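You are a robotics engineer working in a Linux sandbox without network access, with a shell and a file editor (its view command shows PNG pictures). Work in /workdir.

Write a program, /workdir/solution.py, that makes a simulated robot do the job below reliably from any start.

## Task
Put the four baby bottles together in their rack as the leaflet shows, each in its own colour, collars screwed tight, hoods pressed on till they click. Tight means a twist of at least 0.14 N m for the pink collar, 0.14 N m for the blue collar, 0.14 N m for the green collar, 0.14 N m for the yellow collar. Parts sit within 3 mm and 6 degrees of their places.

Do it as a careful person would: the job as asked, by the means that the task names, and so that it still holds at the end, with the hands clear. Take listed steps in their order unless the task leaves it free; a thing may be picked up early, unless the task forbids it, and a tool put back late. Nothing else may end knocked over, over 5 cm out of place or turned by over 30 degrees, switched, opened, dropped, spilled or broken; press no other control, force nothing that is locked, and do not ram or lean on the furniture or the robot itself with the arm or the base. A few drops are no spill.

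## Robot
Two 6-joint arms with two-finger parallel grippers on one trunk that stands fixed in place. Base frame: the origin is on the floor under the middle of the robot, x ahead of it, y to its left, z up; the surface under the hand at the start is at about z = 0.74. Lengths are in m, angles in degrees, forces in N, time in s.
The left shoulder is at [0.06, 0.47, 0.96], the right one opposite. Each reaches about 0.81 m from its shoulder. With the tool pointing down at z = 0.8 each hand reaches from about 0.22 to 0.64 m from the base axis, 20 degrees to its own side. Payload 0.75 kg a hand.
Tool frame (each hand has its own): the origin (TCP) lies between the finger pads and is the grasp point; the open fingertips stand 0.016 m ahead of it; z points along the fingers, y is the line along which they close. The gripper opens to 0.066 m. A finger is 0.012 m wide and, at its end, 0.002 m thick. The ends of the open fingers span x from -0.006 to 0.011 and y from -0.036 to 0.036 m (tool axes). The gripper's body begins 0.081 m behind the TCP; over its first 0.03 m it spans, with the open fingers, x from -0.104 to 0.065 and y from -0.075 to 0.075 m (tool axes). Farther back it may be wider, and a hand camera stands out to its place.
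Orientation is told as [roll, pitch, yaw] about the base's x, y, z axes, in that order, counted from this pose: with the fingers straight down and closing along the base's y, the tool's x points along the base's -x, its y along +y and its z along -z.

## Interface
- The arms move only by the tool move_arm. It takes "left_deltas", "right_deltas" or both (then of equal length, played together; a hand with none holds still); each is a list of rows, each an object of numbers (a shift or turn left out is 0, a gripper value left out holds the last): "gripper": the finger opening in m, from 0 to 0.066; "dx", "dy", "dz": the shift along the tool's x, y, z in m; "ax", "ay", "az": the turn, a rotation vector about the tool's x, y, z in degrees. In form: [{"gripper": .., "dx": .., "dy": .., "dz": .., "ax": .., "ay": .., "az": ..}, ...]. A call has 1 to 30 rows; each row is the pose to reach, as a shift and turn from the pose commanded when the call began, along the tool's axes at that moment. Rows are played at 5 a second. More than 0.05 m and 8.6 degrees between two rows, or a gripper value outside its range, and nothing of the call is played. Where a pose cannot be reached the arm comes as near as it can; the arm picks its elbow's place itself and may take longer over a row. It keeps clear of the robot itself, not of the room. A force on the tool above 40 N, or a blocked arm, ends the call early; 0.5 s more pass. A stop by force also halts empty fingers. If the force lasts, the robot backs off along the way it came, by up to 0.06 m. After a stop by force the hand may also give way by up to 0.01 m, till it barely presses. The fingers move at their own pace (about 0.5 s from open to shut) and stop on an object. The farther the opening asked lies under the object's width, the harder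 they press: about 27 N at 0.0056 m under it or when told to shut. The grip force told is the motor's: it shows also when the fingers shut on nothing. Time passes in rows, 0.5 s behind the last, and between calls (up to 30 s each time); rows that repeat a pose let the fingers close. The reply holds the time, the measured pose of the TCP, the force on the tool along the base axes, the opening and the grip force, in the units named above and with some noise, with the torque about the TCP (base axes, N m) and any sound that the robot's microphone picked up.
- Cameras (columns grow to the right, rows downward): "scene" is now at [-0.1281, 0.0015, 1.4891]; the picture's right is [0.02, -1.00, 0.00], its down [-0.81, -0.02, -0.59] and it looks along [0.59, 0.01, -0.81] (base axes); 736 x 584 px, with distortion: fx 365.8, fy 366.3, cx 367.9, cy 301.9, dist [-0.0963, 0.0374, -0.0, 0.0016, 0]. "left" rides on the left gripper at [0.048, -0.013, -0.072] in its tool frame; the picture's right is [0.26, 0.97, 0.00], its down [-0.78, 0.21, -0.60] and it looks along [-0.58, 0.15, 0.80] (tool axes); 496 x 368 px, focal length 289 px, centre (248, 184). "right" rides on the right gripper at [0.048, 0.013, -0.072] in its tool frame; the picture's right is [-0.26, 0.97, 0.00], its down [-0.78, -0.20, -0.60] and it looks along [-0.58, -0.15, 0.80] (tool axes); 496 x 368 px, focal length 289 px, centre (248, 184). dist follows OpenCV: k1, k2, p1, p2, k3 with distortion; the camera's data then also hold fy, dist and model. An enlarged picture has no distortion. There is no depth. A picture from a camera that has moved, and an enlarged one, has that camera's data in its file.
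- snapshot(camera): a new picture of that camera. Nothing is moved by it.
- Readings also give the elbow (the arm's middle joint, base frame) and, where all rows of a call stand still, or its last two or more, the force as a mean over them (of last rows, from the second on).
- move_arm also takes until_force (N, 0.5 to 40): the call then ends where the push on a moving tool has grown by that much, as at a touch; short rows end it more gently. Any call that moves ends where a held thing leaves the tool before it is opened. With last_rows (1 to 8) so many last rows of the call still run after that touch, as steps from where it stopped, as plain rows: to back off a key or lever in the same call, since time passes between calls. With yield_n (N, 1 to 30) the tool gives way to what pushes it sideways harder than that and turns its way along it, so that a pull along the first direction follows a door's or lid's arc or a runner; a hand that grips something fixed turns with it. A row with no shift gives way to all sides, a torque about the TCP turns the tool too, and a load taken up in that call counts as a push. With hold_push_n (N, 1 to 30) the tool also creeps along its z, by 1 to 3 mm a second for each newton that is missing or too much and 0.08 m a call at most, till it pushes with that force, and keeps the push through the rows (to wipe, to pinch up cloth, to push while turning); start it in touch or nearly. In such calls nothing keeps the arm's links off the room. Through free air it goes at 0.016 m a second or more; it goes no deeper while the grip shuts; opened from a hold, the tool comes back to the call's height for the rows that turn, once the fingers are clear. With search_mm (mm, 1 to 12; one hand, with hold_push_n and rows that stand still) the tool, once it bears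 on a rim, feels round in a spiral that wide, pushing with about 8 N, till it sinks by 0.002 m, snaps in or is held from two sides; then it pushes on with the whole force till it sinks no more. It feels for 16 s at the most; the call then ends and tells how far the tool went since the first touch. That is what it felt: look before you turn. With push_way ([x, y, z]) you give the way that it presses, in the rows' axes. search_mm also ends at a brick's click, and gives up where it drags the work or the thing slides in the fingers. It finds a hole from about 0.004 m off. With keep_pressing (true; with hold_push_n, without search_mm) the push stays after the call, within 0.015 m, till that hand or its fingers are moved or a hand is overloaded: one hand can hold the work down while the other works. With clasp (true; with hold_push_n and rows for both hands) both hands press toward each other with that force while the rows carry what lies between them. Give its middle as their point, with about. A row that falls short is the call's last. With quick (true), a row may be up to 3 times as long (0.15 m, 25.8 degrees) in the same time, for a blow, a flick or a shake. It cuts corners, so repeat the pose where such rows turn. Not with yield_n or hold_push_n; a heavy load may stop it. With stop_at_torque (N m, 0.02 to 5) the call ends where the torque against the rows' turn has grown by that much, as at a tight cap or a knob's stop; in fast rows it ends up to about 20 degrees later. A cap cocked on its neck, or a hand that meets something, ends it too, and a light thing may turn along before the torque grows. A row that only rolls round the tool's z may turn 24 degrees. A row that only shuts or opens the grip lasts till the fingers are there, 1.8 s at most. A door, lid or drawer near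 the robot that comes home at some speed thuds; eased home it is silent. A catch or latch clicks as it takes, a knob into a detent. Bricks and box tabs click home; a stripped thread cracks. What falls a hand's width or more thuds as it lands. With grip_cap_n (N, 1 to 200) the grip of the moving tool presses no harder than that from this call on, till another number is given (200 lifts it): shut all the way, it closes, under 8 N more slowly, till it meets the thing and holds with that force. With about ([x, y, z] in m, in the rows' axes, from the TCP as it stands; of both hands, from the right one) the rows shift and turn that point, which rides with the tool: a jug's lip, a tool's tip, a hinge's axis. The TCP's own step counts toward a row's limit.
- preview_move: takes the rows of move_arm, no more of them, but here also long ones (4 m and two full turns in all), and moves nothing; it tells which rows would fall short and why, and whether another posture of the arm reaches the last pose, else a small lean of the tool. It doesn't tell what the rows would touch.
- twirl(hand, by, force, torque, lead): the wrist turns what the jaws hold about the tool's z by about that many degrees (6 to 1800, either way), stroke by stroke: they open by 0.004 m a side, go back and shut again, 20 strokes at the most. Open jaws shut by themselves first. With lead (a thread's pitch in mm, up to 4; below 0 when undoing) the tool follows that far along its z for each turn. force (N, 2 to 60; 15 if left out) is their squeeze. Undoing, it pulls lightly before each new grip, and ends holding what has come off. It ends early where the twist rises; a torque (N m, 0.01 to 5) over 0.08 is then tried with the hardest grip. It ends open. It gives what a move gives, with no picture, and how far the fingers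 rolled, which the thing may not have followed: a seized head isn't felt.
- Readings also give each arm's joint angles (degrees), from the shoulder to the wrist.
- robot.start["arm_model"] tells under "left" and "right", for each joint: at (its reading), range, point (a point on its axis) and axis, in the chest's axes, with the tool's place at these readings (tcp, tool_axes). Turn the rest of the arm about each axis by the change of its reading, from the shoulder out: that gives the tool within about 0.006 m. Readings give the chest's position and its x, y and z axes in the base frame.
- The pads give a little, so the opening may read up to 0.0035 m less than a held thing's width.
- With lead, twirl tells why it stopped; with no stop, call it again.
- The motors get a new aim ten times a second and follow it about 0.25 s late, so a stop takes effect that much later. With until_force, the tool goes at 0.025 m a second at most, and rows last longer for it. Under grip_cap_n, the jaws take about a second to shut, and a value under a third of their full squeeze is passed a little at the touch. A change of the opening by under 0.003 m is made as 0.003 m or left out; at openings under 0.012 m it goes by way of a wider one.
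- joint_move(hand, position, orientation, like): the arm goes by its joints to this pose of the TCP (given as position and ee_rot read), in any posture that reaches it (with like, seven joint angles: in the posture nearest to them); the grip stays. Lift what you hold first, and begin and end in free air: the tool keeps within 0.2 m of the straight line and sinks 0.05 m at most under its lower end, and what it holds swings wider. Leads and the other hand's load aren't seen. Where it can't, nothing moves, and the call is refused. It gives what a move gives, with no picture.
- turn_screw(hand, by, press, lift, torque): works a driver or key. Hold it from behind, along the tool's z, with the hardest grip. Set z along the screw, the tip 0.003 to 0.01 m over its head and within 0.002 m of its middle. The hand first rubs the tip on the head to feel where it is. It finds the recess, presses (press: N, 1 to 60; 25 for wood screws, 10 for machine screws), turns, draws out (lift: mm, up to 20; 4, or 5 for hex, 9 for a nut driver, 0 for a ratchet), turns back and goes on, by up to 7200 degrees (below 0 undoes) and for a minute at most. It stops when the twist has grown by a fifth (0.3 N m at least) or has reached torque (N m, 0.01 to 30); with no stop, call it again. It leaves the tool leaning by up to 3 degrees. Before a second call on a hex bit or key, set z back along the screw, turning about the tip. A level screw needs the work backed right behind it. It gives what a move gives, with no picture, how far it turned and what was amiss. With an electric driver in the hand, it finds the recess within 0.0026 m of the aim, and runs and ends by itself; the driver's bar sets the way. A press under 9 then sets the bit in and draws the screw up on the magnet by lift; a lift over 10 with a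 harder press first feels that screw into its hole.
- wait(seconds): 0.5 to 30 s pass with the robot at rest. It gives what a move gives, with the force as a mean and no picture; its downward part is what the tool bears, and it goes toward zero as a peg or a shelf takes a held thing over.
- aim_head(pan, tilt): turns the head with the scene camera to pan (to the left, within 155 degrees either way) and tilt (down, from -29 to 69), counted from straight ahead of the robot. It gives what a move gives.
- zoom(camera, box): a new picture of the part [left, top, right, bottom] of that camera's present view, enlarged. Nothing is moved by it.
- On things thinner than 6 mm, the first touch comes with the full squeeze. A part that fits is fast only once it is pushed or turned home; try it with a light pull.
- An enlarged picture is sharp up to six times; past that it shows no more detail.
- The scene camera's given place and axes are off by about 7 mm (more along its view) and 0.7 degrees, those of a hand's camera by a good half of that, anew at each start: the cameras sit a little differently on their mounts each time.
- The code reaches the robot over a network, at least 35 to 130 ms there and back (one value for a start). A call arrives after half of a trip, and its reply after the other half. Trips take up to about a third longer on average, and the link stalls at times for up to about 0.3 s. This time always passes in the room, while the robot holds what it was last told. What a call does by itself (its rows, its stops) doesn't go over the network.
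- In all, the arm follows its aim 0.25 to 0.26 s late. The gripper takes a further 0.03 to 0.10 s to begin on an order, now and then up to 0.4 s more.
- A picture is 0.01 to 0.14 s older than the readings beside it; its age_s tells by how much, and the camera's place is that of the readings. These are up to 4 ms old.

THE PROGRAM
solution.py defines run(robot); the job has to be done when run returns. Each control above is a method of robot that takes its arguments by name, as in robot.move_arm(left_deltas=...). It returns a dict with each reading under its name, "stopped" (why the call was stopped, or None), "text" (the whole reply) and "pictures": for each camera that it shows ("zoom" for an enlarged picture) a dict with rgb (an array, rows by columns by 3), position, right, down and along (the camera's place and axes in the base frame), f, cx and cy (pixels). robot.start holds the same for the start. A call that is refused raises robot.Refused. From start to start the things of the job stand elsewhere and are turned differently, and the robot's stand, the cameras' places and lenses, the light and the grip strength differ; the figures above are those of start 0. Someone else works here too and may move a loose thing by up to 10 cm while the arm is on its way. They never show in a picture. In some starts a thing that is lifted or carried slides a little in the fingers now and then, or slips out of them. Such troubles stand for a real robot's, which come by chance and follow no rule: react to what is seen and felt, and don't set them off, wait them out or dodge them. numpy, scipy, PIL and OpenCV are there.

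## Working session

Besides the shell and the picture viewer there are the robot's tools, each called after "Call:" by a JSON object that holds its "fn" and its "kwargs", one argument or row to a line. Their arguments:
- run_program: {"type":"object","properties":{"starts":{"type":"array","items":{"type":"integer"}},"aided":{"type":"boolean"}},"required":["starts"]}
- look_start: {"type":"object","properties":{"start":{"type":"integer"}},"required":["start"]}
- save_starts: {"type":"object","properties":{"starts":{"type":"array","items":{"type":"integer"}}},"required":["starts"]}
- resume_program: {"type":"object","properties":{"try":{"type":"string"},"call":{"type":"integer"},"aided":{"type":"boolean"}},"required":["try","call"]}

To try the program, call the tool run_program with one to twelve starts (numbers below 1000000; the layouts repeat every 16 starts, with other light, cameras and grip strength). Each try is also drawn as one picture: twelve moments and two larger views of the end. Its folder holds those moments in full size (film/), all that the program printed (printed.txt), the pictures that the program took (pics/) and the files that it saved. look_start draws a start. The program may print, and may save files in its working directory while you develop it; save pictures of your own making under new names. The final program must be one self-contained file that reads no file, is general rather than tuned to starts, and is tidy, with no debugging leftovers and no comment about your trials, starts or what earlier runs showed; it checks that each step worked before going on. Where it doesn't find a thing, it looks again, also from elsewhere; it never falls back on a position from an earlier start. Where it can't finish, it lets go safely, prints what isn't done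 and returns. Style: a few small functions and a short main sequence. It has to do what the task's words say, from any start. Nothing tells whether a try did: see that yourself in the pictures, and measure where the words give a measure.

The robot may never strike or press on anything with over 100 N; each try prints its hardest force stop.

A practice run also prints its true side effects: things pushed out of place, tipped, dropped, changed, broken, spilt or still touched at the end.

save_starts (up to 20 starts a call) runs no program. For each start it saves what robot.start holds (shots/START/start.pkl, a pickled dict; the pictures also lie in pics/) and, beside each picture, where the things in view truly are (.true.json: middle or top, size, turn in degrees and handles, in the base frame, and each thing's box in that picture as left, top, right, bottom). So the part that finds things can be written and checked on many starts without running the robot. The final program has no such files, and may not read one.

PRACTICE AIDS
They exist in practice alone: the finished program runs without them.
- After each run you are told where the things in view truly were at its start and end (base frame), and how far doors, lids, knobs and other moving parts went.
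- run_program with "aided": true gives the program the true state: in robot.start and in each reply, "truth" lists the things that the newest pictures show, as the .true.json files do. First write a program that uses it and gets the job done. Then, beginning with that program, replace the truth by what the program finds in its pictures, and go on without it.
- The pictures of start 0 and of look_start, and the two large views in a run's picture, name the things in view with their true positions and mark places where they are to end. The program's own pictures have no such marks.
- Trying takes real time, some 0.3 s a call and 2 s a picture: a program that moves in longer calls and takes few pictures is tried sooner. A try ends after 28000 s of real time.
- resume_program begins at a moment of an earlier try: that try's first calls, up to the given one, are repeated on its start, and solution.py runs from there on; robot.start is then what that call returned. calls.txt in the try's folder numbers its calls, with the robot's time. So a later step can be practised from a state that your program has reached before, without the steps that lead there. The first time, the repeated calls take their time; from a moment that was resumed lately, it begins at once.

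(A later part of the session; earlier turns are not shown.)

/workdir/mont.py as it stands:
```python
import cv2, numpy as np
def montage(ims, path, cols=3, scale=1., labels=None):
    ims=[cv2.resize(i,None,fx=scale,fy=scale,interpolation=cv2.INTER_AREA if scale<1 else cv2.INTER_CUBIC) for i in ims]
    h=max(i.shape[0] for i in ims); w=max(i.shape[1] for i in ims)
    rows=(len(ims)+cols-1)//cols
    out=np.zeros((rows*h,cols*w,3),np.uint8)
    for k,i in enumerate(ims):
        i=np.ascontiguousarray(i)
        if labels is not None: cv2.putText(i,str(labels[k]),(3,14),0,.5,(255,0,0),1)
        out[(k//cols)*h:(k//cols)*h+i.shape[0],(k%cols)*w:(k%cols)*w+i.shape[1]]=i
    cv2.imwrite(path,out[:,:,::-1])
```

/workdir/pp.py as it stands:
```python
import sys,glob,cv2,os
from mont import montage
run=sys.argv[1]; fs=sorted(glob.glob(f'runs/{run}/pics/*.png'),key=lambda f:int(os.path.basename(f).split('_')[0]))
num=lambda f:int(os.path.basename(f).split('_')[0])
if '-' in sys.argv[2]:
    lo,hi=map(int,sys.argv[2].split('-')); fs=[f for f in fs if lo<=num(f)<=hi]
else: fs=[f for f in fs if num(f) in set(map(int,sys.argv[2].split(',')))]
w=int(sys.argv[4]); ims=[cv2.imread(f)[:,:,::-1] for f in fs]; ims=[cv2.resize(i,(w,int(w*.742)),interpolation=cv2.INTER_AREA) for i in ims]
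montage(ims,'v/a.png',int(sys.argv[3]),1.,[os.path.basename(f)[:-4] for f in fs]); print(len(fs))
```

View /workdir/runs/035_start247/film.png

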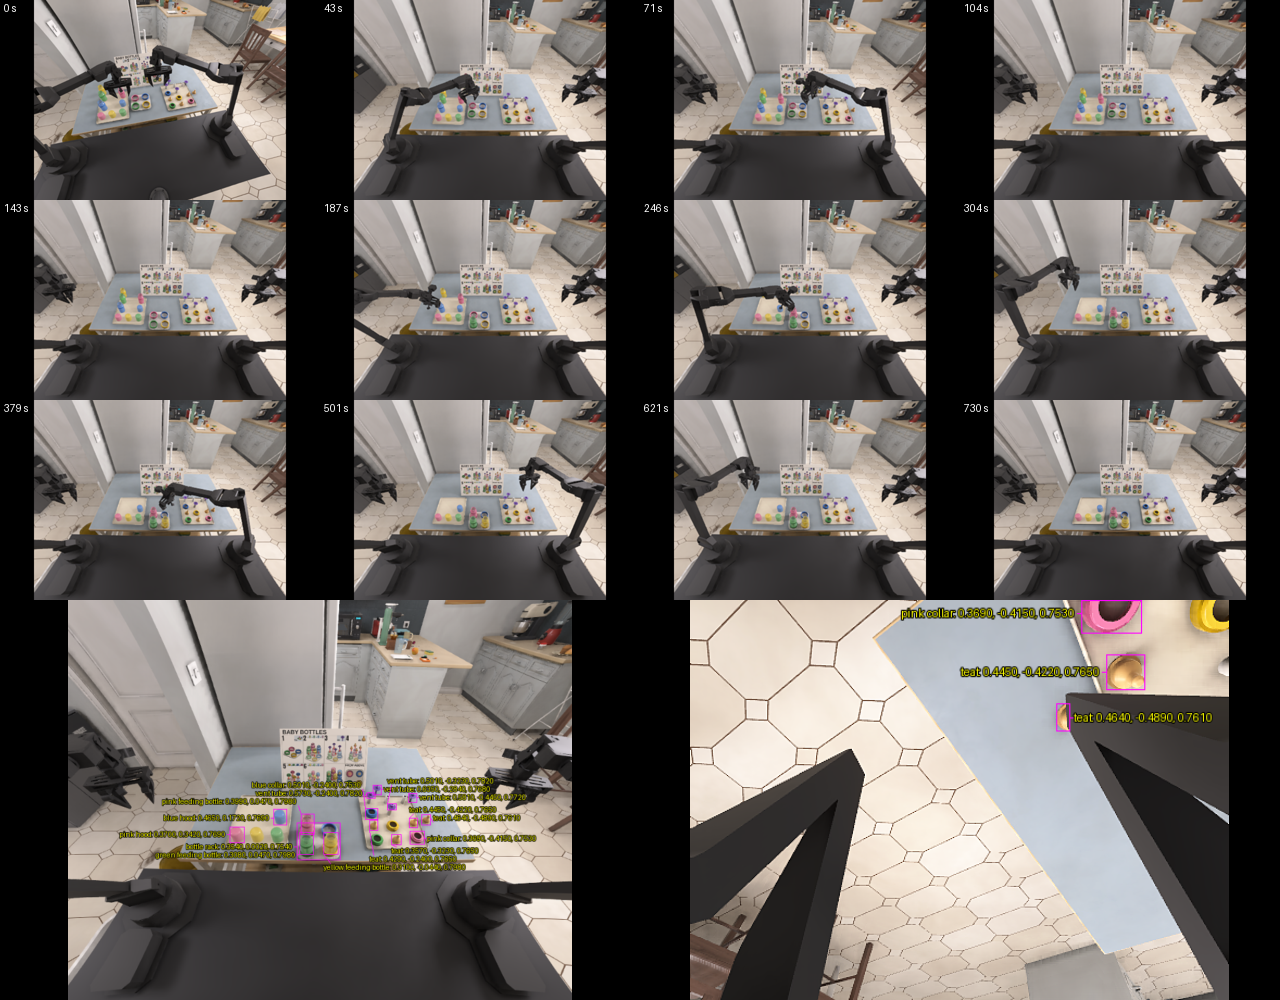

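```bash
cd /workdir && cat src/h_handle*
```

```text
# ---------------------------------------------------------------- picking up

SEATS = dict(bottle=-0.0005, vent=0.0553, teat=0.045, collar=-0.0078, hood=0.0145)  # above the foot of the part below
ASKEW = dict(bottle=(), vent=(10, 20), teat=(13, 26), collar=(10,), hood=(12,))  # how a part leans that misses its seat
OVER_NECK = 0.014  # so far above its seat, a collar is clear of the teat's flange


def seated(bench, kind, colour):
    """A part of this kind as it would sit on the stack."""
    return Part(kind, kind if kind in TINTS else colour, Pose(bench.stacks[colour][-1].pose.p + UP * SEATS[kind]))


def put_costs(bench, arm, kind, colour, tool):
    poses = all_round(seated(bench, kind, colour).pose, tool)
    return poses, pose_costs(arm, poses, FROM_ABOVE[kind].width, bench.things(*bench.stacks[colour]))


def grasps(kind, standing):
    """The grips for a part that stands or has fallen, each with a tilt and the tool's pose on the part."""
    for tilt in range(0, 46, 5) if standing else (*range(25, MOST_TILT, 5), *range(-25, -MOST_TILT, -5)):
        for grip in [FROM_ABOVE[kind], *OVER_RIM.get(kind, ())]:
            yield grip, tilt, tool_on(grip.height, tilt)
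    for grip, least, most in [] if standing else FROM_ANY_SIDE[kind]:
        for tilt in (side * angle for angle in range(least, most + 1, 10) for side in (1, -1) if not MOST_TILT < angle < 70):
            yield grip, tilt, tool_on(grip.height, tilt, tips=False)


def plans(bench, arm, parts, colours, standing):
    """The ways to take one of the parts, each with the cost of the grasp and of getting the part to its place."""
    obstacles = {part: bench.things(part) + bench.rims_near(part.middle) for part in parts}
    for grip, tilt, tool in grasps(parts[0].kind, standing):
        direct = abs(tilt) <= MOST_TILT
        puts = {c: put_costs(bench, arm, parts[0].kind, c, tool)[1].min() for c in colours if direct}
        for part in parts:
            cost = (min(puts[c] for c in colours if part.colour in (c, part.kind)) + 0.12 * abs(tilt - 12) if direct
                    else 20 + 0.3 * max(90 - abs(tilt), 0)) + 5 * (grip is not FROM_ABOVE[part.kind]) + 20 * (grip is BY_NECK)
            poses = [pose for pose in all_round(part.pose, tool) if pose.lean > 130]
            for pose, more in zip(poses, pose_costs(arm, poses, grip.width, obstacles[part], bench.wall(part)) if poses else ()):
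                more += sum(15 * (pose.R[:, 1] @ failed.R[:, 1]) ** 4 + 15 * (norm(turn_of(pose.R @ failed.R.T)) < 25)
                            for failed in bench.failed if norm(pose.p - failed.p) < 0.02)
                yield Plan(cost + more + (0 if standing else 0.1 * (180 - pose.lean) + 15 * abs(pose.R[2, 1])), arm, part, grip, pose)


def best_plan(bench, parts, colours):
    options = []
    for arm, standing in itertools.product(bench.rig.arms, (True, False)):
        near = [part for part in parts if norm(part.middle - arm.shoulder) < 0.8 and (part.pose.lean < 35) == standing]
        options += plans(bench, arm, near, colours, standing) if near else []
    for plan in sorted(options, key=lambda plan: plan.cost)[:150]:
        if plan.cost < np.inf and plan.arm.sweep(plan.grasp.shifted(UP * 0.05), plan.grasp) < 60:
            return plan
    raise Trouble(f'there is no way to take the {parts[0]}')


def recognise(view, part, others):
    """The loose part in the stance that fits the picture best, with the share of its outline found and its match."""
    reach = max(0.03, part.shape.height / 2)
    pixels = view.pixel(part.bulk + np.array(list(itertools.product(np.arange(-reach, reach, 0.0025), repeat=2))) @ np.eye(3)[:2])
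    shift, score = seek(view, [part], 0.012, others)
    options = [(part.shifted(shift), score, 0)]
    if part.kind == 'vent' or part.pose.lean > 35 or score < 0.75:
        options += guesses(view, part.kind, part.colour, pixels, False, others)
    fits = [fit([view], found, [5, 5, 2.5, 8, 4] if found.pose.lean > 1 else [5, 5, 2, 0.1, 0.1], others)[:2] + (score,)
            for found, score, _ in options]
    if part.kind == 'bottle' and max(score for _, score, _ in options) < 0.95:  # it may stand on a tray's rim
        tipped = [(option, *seek(view, [option], 0.02, others))
                  for found, _, _ in options if found.pose.lean < 1 for option in leaning(found, (10,))]
        for option, shift, _ in sorted(tipped, key=lambda t: -t[2])[:2]:
            found, share, _ = fit([view], option.shifted(shift), [5, 5, 1.5, 5, 5], others)
            fits.append((found, share - 0.1, seek(view, [found], 0.002, others)[1]))
    note('stances', None, None, ' '.join(f'({f[0].pose.lean:.0f} {f[0].pose.p[2]:.3f} {f[1]:.2f} {f[2]:.2f})' for f in fits))
    return max(fits, key=lambda f: f[1] + f[2] - 0.15 * (f[0].pose.lean > 120))


def examine(bench, plan):
    """Looks at the part from above its grasp, and gives it as it is found there."""
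    arm, part = plan.arm, plan.part
    top = max(part.columns()[:, 3].max(), FLOOR + 0.065)
    bench.go(arm, viewpoint(arm, plan.grasp.shifted(UP * (top + 0.02 - plan.grasp.out(TIP_CORNERS)[:, 2].min())), part), OPEN)
    view, others = arm.look(), bench.things(part)
    if part in bench.askew:
        shift, score = seek(view, [part], 0.012, others)
        found, share, _ = fit([view], part.shifted(shift), [3, 3, 2, 8, 8], others)
    else:
        found, share, score = recognise(view, part, others)
    note('examine', view, found, round(found.pose.lean), round(share, 2), round(score, 2), (found.middle - part.middle) * 1000)
    if score < 0.45 or share < 0.4:
        bench.replace(part, None)
        (bench.decoys if any(norm(part.middle - other.middle) < 0.01 for other in bench.missed) else bench.missed).append(part)
        raise Trouble(f'the {part} is not where it was')
    r, z = found.shape.skin.T
    sunk = FLOOR - (found.pose.out(np.outer(z, UP))[:, 2] - r * norm(found.pose.axis[:2])).min()
    if sunk > 0 and found.pose.lean > 35:  # one picture tells little of how far away a thing is
        found = found.shifted((view.pose.p - found.bulk) * sunk / (view.pose.p - found.bulk)[2])
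    bench.replace(part, found)
    return found


def close_in(arm, grip, grasp):
    """Goes to the grasp, and shuts the fingers if nothing has kept them from it."""
    arm.glide(grasp, step=0.008)
    if norm(arm.pose.p - grasp.p) < 0.0065:
        arm.settle(grasp, 0.0015, 2)
    note('at', None, None, (arm.pose.p - grasp.p) * 1000, arm.force)
    if norm(arm.pose.p - grasp.p) < 0.0055:
        arm.shut(grip.force)
    note('shut', None, None, arm.width, (arm.pose.p - grasp.p) * 1000)


def take_hold(arm, part, grip, grasp, back, others=()):
    """Comes in to the grasp from this far back, with a last look on the way, and shuts the fingers.
    Gives whether they hold the part."""
    arm.grip(opening_for(grip.width), grip_cap_n=200)
    arm.glide(grasp.shifted(back))
    found, share, _ = fit([arm.look()], part, [1.5, 1.5, 1, 0.3, 0.3], others)
    note('last', arm.view, found, round(share, 2), (found.bulk - part.bulk) * 1000, arm.width)
    if share < 0.25:
        raise Trouble(f'the {part} is no longer there')
    grasp, soft = grasp.shifted(found.bulk - part.bulk), part.kind == 'teat'
    arm.settle(grasp.shifted(back), 0.0015, 3)
    close_in(arm, grip, grasp)
    if soft and arm.width > grip.width + 0.001:  # the fingertips have caught its flange
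        grasp, found = (thing.shifted(unit(back) * 0.003) for thing in (grasp, found))
        arm.grip(opening_for(grip.width), grip_cap_n=200)
        close_in(arm, grip, grasp)
    if not (-0.008 if soft else -0.0055) < arm.width - grip.width < (0.001 if soft else 0.005):
        arm.grip(opening_for(grip.width))
        arm.move(grasp.shifted(back), step=0.01)
        return False
    held = arm.pose.inv() @ found.pose
    held = held @ Pose([0, 0, 0], turn(UP * (heading(held.R[1]) - 90)))
    held = held.shifted([0, -held.out(UP * grip.height)[1], 0])
    squash = 1 + soft * np.clip(0.95 - arm.width / grip.width, 0.04, 0.15) * np.array([0.4, -1, 0.25])
    arm.held, arm.held_width, arm.seen, arm.mishaps = Part(part.kind, part.colour, held, squash), arm.width, None, 0
    return True


def held_from_above(arm):
    return arm.held.pose.lean > 180 - MOST_TILT - 7


def watch_load(arm, others):
    """Looks whether the held part has slid or tipped in the fingers since the last look."""
    view = arm.look()
    if arm.seen:
        arm.held = arm.held.at(arm.pose.inv() @ track(*arm.seen, view, arm.load, arm.pose.out(PAD), others).pose)
    arm.seen = view, arm.load
    return view


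def swung(view, part, pads):
    """The part as it shows if it has swung far round between the pads; else None."""
    options = [part.at(part.pose.turned(turn(pads.R[:, 1] * angle), pads.p)) for angle in range(-120, 121, 10)]
    found = sorted(((*seek(view, [option], 0.016, (), option.pose.R.T[::2] * [[0.25], [1]]), option) for option in options), key=lambda f: -f[1])
    fits = [fit([view], option.shifted(shift), [1.5, 1, 3, 2, 3], axes=option.pose.R) for shift, score, option in found[:4] if score > 0.6]
    note('swung', None, None, [(round(norm(turn_of(f[0].pose.R @ part.pose.R.T))), round(f[1], 2)) for f in fits], [round(f[1], 2) for f in found[:4]])
    return max([(None, 0.6), *fits], key=lambda f: f[1])[0]


def check_hold(arm, others):
    """Looks how the part sits in the fingers."""
    first, view, part = not arm.seen, watch_load(arm, others), arm.load
    found, share, _ = fit([view], part, [1, 0.4, 1, 0.3, 0.4], others, axes=part.pose.R)
    slid = part.shifted(seek(view, [part], 0.012, others, part.pose.R.T[::2])[0])
    slid, better, _ = fit([view], slid, [3, 0.6, 4, 0.6, 5], others, (7, 5, 3, 2, 1.5, 1.5), part, part.pose.R)
    note('hold', view, found, round(share, 2), part.pose.R.T @ (found.pose.p - part.pose.p) * 1000, round(better, 2), part.pose.R.T @ (slid.pose.p - part.pose.p) * 1000, turn_of(slid.pose.R @ part.pose.R.T) @ part.pose.R, arm.width)
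    if better > share + (0.15 if first else 0.35):
        found, share = slid, better
    if share < 0.35 and not first:
        found = swung(view, part, arm.pose @ Pose(PAD)) or found
    arm.held = part.at(arm.pose.inv() @ found.pose)
    arm.seen = view, arm.load
    return view


def take(bench, parts, colours):
    """Picks up the handiest of the parts. Gives the arm that holds it."""
    plan = best_plan(bench, parts, colours)
    for _ in range(3):
        before = plan
        plan = best_plan(bench, [examine(bench, plan)], colours)
        note('plan', None, plan.part, plan.arm.side, round(plan.cost, 1), round(180 - plan.grasp.lean), plan.grip.width, round(180 - (plan.part.pose.inv() @ plan.grasp).lean))
        if plan.arm is before.arm and norm(plan.grasp.p - before.grasp.p) < 0.012 and norm(turn_of(plan.grasp.R @ before.grasp.R.T)) < 35:
            break
    _, arm, part, grip, grasp = plan
    back = part.pose.axis * (part.shape.height - grip.height + 0.008) if part.pose.lean < 35 else -grasp.axis * 0.03
    if plan.arm is not before.arm or arm.sweep(arm.pose, grasp) > 50:
        bench.go(arm, grasp.shifted(back + UP * 0.02))
    elif arm.pose.p[2] > grasp.p[2] + back[2] + 0.02:
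        arm.glide(arm.within_reach(grasp.shifted(back * [1, 1, 0] + UP * (arm.pose.p[2] - grasp.p[2]))))
    if not take_hold(arm, part, grip, grasp, back, bench.things(part)):
        bench.failed.append(grasp)
        raise Trouble(f'the fingers do not get hold of the {part}')
    cocked = part.kind == 'collar' and part in bench.askew  # lifted far, it would take the teat along
    bench.replace(part, None)
    if part.in_holder:
        bench.holders.append(Part('holder', None, Pose([*part.pose.p[:2], FLOOR])))
    elif part.middle[2] < FLOOR + 0.06:
        bench.vacant.append(part.middle)
    check_hold(arm, bench.things())
    arm.glide(arm.within_reach(arm.pose.shifted(UP * (OVER_NECK if cocked else 0.05))), step=0.012)
    if grip is BY_NECK:
        set_down(bench, arm)
        raise Trouble(f'the {part} had to be moved to a free spot first')
    return arm


def meeting(bench, giver, taker, colours):
    """The giver's pose in free air, and the taker's pose on the part, in which it gets the part from above its top."""
    kind, options = giver.held.kind, []
    grip, mine = FROM_ABOVE[kind], giver.held.pose.inv()
    giver_points = cKDTree(mine.out(gripper_points(giver, giver.width, PLAY / 2)))
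    frames = [Pose([min(bench.edge + 0.14, 0.44), 0, 0.99], turn([-np.sign(taker.shoulder[1]) * lean, 0, 0])) for lean in range(0, 101, 25)]

    def strains(arm, poses):
        return pose_costs(arm, poses, 0.03, bench.things(), bench.edge + 0.35, 0) + [
            12 * (1 + pose.axis[2]) + 8 * pose.axis[1] * np.sign(arm.shoulder[1]) for pose in poses]

    gives = [(frame, all_round(frame, mine), strains(giver, all_round(frame, mine))) for frame in frames]
    for tilt in (10, 20, 30, 40, -10, -20, -30, -40):
        tool = tool_on(grip.height, tilt)
        cost = min(put_costs(bench, taker, kind, c, tool)[1].min() for c in colours if giver.held.colour in (c, kind)) + 0.1 * abs(tilt - 15)
        gaps = np.array([giver_points.query((spin @ tool).out(gripper_points(taker, grip.width, PLAY)))[0] for spin in SPINS])
        tight = np.maximum(0.01 - gaps.min(1), 0) * 2000 + np.maximum(0.045 - gaps[:, 60:].min(1), 0) * 400
        tight[gaps[:, 60:].min(1) < 0.028] = np.inf
        for frame, poses, a in gives:
            takes = all_round(frame, tool)
            b = strains(taker, takes)
            options += [(cost + a[i] + b[j] + tight[j - i], poses[i], takes[j], SPINS[j - i] @ tool)
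                        for i, j in itertools.product(range(len(SPINS)), repeat=2)]
    for cost, give, get, tool in sorted(options, key=lambda option: option[0])[:300]:
        if cost < np.inf and giver.posture(give) is not None and taker.posture(get) is not None:
            note('meeting', None, giver.held, round(cost, 1), round(180 - mine.lean), round(180 - tool.lean), round(np.degrees(np.arccos(give.axis @ get.axis))), giver.posture(give), taker.posture(get))
            return give, tool
    raise Trouble(f'the hands cannot pass the {giver.held}')


def hand_over(bench, giver, colours):
    """Passes a part that was picked up lying to the other hand. Gives that arm."""
    taker, grip = bench.rig.other(giver), FROM_ABOVE[giver.held.kind]
    give, tool = meeting(bench, giver, taker, colours)
    axis = giver.held.pose.axis
    bench.go(giver, give)
    check_hold(giver, [])
    part, views = giver.load, []
    if axis @ giver.held.pose.axis < 0.95:
        raise Trouble(f'the {part} has swung round in the fingers')
    back = -(part.pose @ tool).axis * (part.shape.height - grip.height + 0.014)
    travel(taker, (part.pose @ tool).shifted(back + unit(back) * 0.07), bench.things(), OPEN)
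    for extra in (0.025, 0):
        taker.glide((part.pose @ tool).shifted(back + unit(back) * extra), step=0.015)
        views.append(taker.look())
        starts = [giver.load.shifted(part.pose.axis * along) for along in (-0.004, 0, 0.004)]
        starts = [start.shifted(seek(views[-1], [start], 0.012, (), part.pose.R.T[:2])[0]) for start in starts]
        part, share, _ = max((fit(views, start, [5, 5, 5, 5, 5]) for start in [part, *starts]), key=lambda f: f[1])
        note('offered', views[-1], part, round(share, 2), (part.pose.p - giver.load.pose.p) * 1000, turn_of(part.pose.R @ giver.load.pose.R.T))
    if share < 0.4 or not take_hold(taker, part, grip, part.pose @ tool, back):
        raise Trouble(f'the {taker.side} hand does not get hold of the {part}')
    giver.held = None
    giver.grip(opening_for(giver.width))
    giver.glide(giver.pose.shifted(-giver.pose.axis * 0.06), step=0.012)
    giver.glide(giver.within_reach(giver.pose.shifted([0, np.sign(giver.shoulder[1]) * 0.1, 0])))
    park(giver, bench.things())
    check_hold(taker, [])
    return taker


# ---------------------------------------------------------------- putting in place

def locate(bench, view, colour, others=()):
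    """Puts the rack's place right from a picture, and then that of one stack's top part. Gives how well that fits."""
    count = bench.refine_rack(view, others)
    top = bench.stacks[colour][-1]
    found, share, _ = fit([view], top, [1.5, 1.5, 0.5, 0.1, 0.1], [*bench.things(top), *others])
    note('locate', view, found, round(share, 2), (found.pose.p - top.pose.p) * 1000)
    if count < 2 and share < 0.5:
        raise Trouble('the rack is not where it was')
    if share > 0.5 and top.kind not in ('ring', 'bottle'):
        bench.stacks[colour][-1] = top.shifted((found.pose.p - top.pose.p) * [1, 1, 0])
    return share


def side_view(arm, pose, target):
    """A pose near this one from which the target shows past the fingers and what they hold."""
    def worth(option):
        eye = option @ arm.eye()
        points = target.outline(eye.p, [arm.held.at(option @ arm.held.pose)])[0]
        shown = arm.view.sees(arm.view.seen_from(eye).pixel(points)[None]).sum() if len(points) else 0
        return shown / (len(target.outline(eye.p)[0]) + 1) - 2.5 * norm(option.p - pose.p)
    return max((viewpoint(arm, pose.shifted(pose.R @ [x, y, 0] * [1, 1, 0]), target)
                for x in (0, 0.03, 0.06) for y in (-0.07, -0.05, -0.03, 0, 0.03, 0.05, 0.07)), key=worth)


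def put_plan(bench, arm, colours):
    """The tool's pose that seats the held part, and the colour of that stack."""
    options = []
    for colour in (c for c in colours if arm.held.colour in (c, arm.held.kind)):
        poses, costs = put_costs(bench, arm, arm.held.kind, colour, arm.held.pose.inv())
        options.append((*cheapest(arm, poses, costs + [0.5 * (norm(turn_of(p.R @ arm.pose.R.T)) > 10) for p in poses]), colour))
    _, pose, colour = min(options, key=lambda option: option[0])
    if pose is None:
        raise Trouble(f'the {arm.held} cannot be brought to its place')
    return pose, colour


def bring(bench, arm, pose, colour):
    """Carries the held part to its stack, looks at both, and goes right above. Gives the height above its seat."""
    foot = (pose @ arm.held.pose).p
    top = columns_of(thing for thing in bench.things() if norm((thing.middle - foot)[:2]) < 0.25)[:, 3].max()
    bench.go(arm, side_view(arm, pose.shifted(UP * (top + 0.015 - foot[2])), bench.stacks[colour][-1]))
    locate(bench, check_hold(arm, bench.things()), colour, [arm.load])
    pose, clear = put_plan(bench, arm, [colour])[0], columns_of(bench.stacks[colour])[:, 3].max() + 0.006 - foot[2]
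    arm.glide(arm.within_reach(pose.shifted(UP * (arm.pose.p[2] - pose.p[2]))), pose.shifted(UP * clear), step=0.02)
    if arm.held.kind != 'collar':
        return clear
    arm.settle(pose.shifted(UP * clear), 0.002, 2)
    arm.move(pose.shifted(UP * OVER_NECK), step=0.006)
    return OVER_NECK


def put(bench, arm, colours):
    """Sets the held part on the stack where it belongs."""
    kind, (pose, colour) = arm.held.kind, put_plan(bench, arm, colours)
    there = kind == 'collar' and norm(arm.load.pose.p - (pose @ arm.held.pose).p) < 2 * OVER_NECK
    bench.rig.clicked = False
    lower(bench, arm, colour, OVER_NECK if there else bring(bench, arm, pose, colour))
    let_go(arm, max(SHAPES[kind].height - FROM_ABOVE[kind].height, 0.02) + 0.015)
    if not check_seat(bench, arm, colour, seated(bench, kind, colour)):
        raise Trouble(f'the {kind} does not sit on the {colour} stack')
    bench.refine_rack(arm.view)


def push_on(arm, goal, level, push):
    """Lowers the held part, and pushes lightly. Gives whether its foot has come down to the level."""
    arm.move(goal.shifted(UP * min(arm.pose.p[2] - goal.p[2], 0.01)), step=0.005)
    if arm.load.pose.p[2] - level < 0.015:
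        arm.move(goal, step=0.005)
        arm.move(goal, goal, push=push)
    note('down', arm.look(), arm.load, (arm.load.pose.p - (goal @ arm.held.pose).p) * 1000, arm.force)
    return arm.load.pose.p[2] - level < 0.004


def ease_on(arm, goal, level, push, stack):
    """As push_on, but bit by bit: a collar tips in the fingers where one side lands on a rim, and is moved that way."""
    lean = arm.load.pose.lean
    for height in (0.007, 0.003, 0, 0, 0):
        arm.move(goal.shifted(UP * height), step=0.004)
        if not height:
            arm.move(goal, goal, push=push + 4 * (lean > 4.5))
        watch_load(arm, stack)
        before, lean, above = lean, arm.load.pose.lean, arm.load.pose.p[2] - level
        note('down', arm.view, arm.load, height, (arm.pose.p - goal.p) * 1000, round(above * 1000, 1), arm.load.pose.axis[:2] * 57.3, arm.force)
        if above > height + 0.006:
            break
        if lean > max(4.5, before + 2 if height else 0):
            arm.move(arm.pose.shifted(UP * 0.003))
            goal = goal.shifted(-0.002 * unit(arm.load.pose.axis * [1, 1, 0]))
            arm.settle(goal.shifted(UP * (above + 0.003)), 0.001, 2)
        elif not height:
            return above < 0.004
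    return False


def lower(bench, arm, colour, clear):
    """Lowers the held part from this height onto its seat, or as near as the fingers can follow it.
    If it lands on a rim, tries round about."""
    stack, columns = bench.stacks[colour], columns_of(bench.stacks[colour])
    down = partial(ease_on, stack=stack) if arm.held.kind == 'collar' else push_on
    for aside in (np.zeros(3), *(0.003 * spin.R[:, 0] for spin in SPINS[::4])):
        pose = put_plan(bench, arm, [colour])[0]
        fingers, seat = pose.out(gripper_points(arm, arm.width)), (pose @ arm.held.pose).p
        drop = next(height for height in np.arange(0, 1, 0.001) if clearance(fingers + UP * height, columns) > 0.0015)
        arm.settle(pose.shifted(aside + UP * clear), 0.0008, 4, arm.held.pose.p)
        note('above', None, None, (arm.load.pose.p - seat) * 1000)
        if down(arm, pose.shifted(aside + UP * drop), seat[2] + drop, 0 if drop else 3):
            return
        clear = max(arm.load.pose.p[2] - seat[2] + 0.006, OVER_NECK)
        arm.move(arm.pose.shifted(UP * (seat[2] + clear - arm.load.pose.p[2])), step=0.005)
        check_hold(arm, stack)
    raise Trouble(f'the {arm.held} does not go down')


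def let_go(arm, rise, opening=None):
    arm.held = None
    arm.relax()
    arm.grip(opening or opening_for(arm.width))
    arm.move(arm.within_reach(arm.pose.shifted(UP * rise)), step=0.012)


def set_down(bench, arm):
    """Sets the held part down on a free spot, standing or lying as the hand can."""
    check_hold(arm, bench.things())
    shape, things, options = arm.held.shape, bench.things(), [(np.inf, None)]
    for spot, (lean, height) in itertools.product([*bench.vacant, bench.rack.p + [0.135, 0, 0]], shape.rests()):
        middle = np.r_[spot[:2], FLOOR + height + 0.002]
        rests = [Pose(middle, spin.R @ turn([0, lean, 0])) @ Pose(-shape.middle) for spin in SPINS[::2 if lean else len(SPINS)]]
        poses = [pose for rest in rests for pose in all_round(rest, arm.held.pose.inv()) if pose.lean > 130]
        crowding = 1000 * max(shape.bound - clearance(np.r_[spot[:2], 0][None], columns_of(things + bench.rims_near(spot))), 0)
        if poses:
            options.append(cheapest(arm, poses, pose_costs(arm, poses, arm.width, things) + crowding + 0.2 * lean))
    pose = min(options, key=lambda option: option[0])[1]
    if pose is None:
        raise Trouble(f'there is no place to set the {arm.held} down')
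    bench.go(arm, pose.shifted(UP * 0.06))
    arm.move(pose, step=0.008)
    note('set down', None, arm.load, arm.load.middle, round(arm.load.pose.lean))
    let_go(arm, 0.06)


def leaning(part, leans):
    """The part, tipped by these angles to all sides."""
    pivot = part.bulk if part.kind == 'vent' else part.pose.p
    return [part.at(part.pose.turned(turn(spin.R[:, 0] * lean), pivot).shifted(UP * lean * 0.00012))
            for lean in leans for spin in SPINS[::2]]


def check_seat(bench, arm, colour, part):
    """Looks whether the part sits so on the stack; in doubt, from a second side. One that sits askew counts as loose."""
    others, askew = bench.things(), leaning(part, ASKEW[part.kind])
    views, pose = [], arm.pose.shifted(UP * 0.01)
    for yaw in (0, 50 * np.sign(arm.shoulder[1])):
        arm.glide(viewpoint(arm, pose.turned(turn(UP * yaw), pose.p), part), grip=OPEN)
        views.append(arm.look())
        shift = seek(views[0], [part], 0.003, others)[0]
        upright, share, _ = fit(views, part.shifted(shift), [2, 2, 1.5] + [1.5 if askew else 0.1] * 2, others, prior=part)
        options = sorted(((option, *seek(views[0], [option], 0.003, others)) for option in askew), key=lambda o: -o[2])
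        found, most = max([(upright, share + 0.1)] + [fit(views, option.shifted(shift), [3, 3, 3, 5, 5], others)[:2]
                                                     for option, shift, _ in options[:2]], key=lambda f: f[1])
        well = found.pose.lean < 7 and norm(found.bulk - part.bulk) < 0.006
        note('seat', views[-1], found, round(share, 2), round(most, 2), (found.bulk - part.bulk) * 1000, round(found.pose.lean, 1))
        if well and most > 0.7:
            break
    if well and most > 0.4:
        bench.stacks[colour].append(part)
    elif most > 0.5:
        bench.askew.append(found)
    return well and most > 0.4
```

```bash
cd /workdir && python3 pp.py 035_start247 101-149 4 400; sed -n 78,124p runs/035_start247/calls.txt | tr '\n' ';'
```

```text
12
78 143.7 s zoom;79 143.8 s zoom;80 144.0 s zoom;81 144.2 s zoom;82 144.3 s zoom;83 158.3 s move_arm;84 158.5 s snapshot;85 159.9 s move_arm;86 161.0 s move_arm;87 161.1 s snapshot;88 161.9 s move_arm;89 163.2 s move_arm;90 164.0 s move_arm;91 166.0 s move_arm;92 166.1 s snapshot;93 167.9 s move_arm;94 169.0 s move_arm;95 171.8 s move_arm;96 171.9 s snapshot;97 174.9 s move_arm;98 175.8 s move_arm;99 177.4 s move_arm;100 178.4 s move_arm;101 179.5 s move_arm;102 180.3 s move_arm;103 181.1 s move_arm;104 182.3 s move_arm;105 183.4 s move_arm;106 183.5 s snapshot;107 186.8 s move_arm;108 186.9 s snapshot;109 188.3 s move_arm;110 189.4 s move_arm;111 189.5 s snapshot;112 190.9 s move_arm;113 191.8 s move_arm;114 193.6 s move_arm;115 193.7 s snapshot;116 195.4 s move_arm;117 196.7 s move_arm;118 198.5 s move_arm;119 199.3 s move_arm;120 200.3 s move_arm;121 201.4 s move_arm;122 203.8 s move_arm;123 203.9 s zoom;124 204.1 s zoom;
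```

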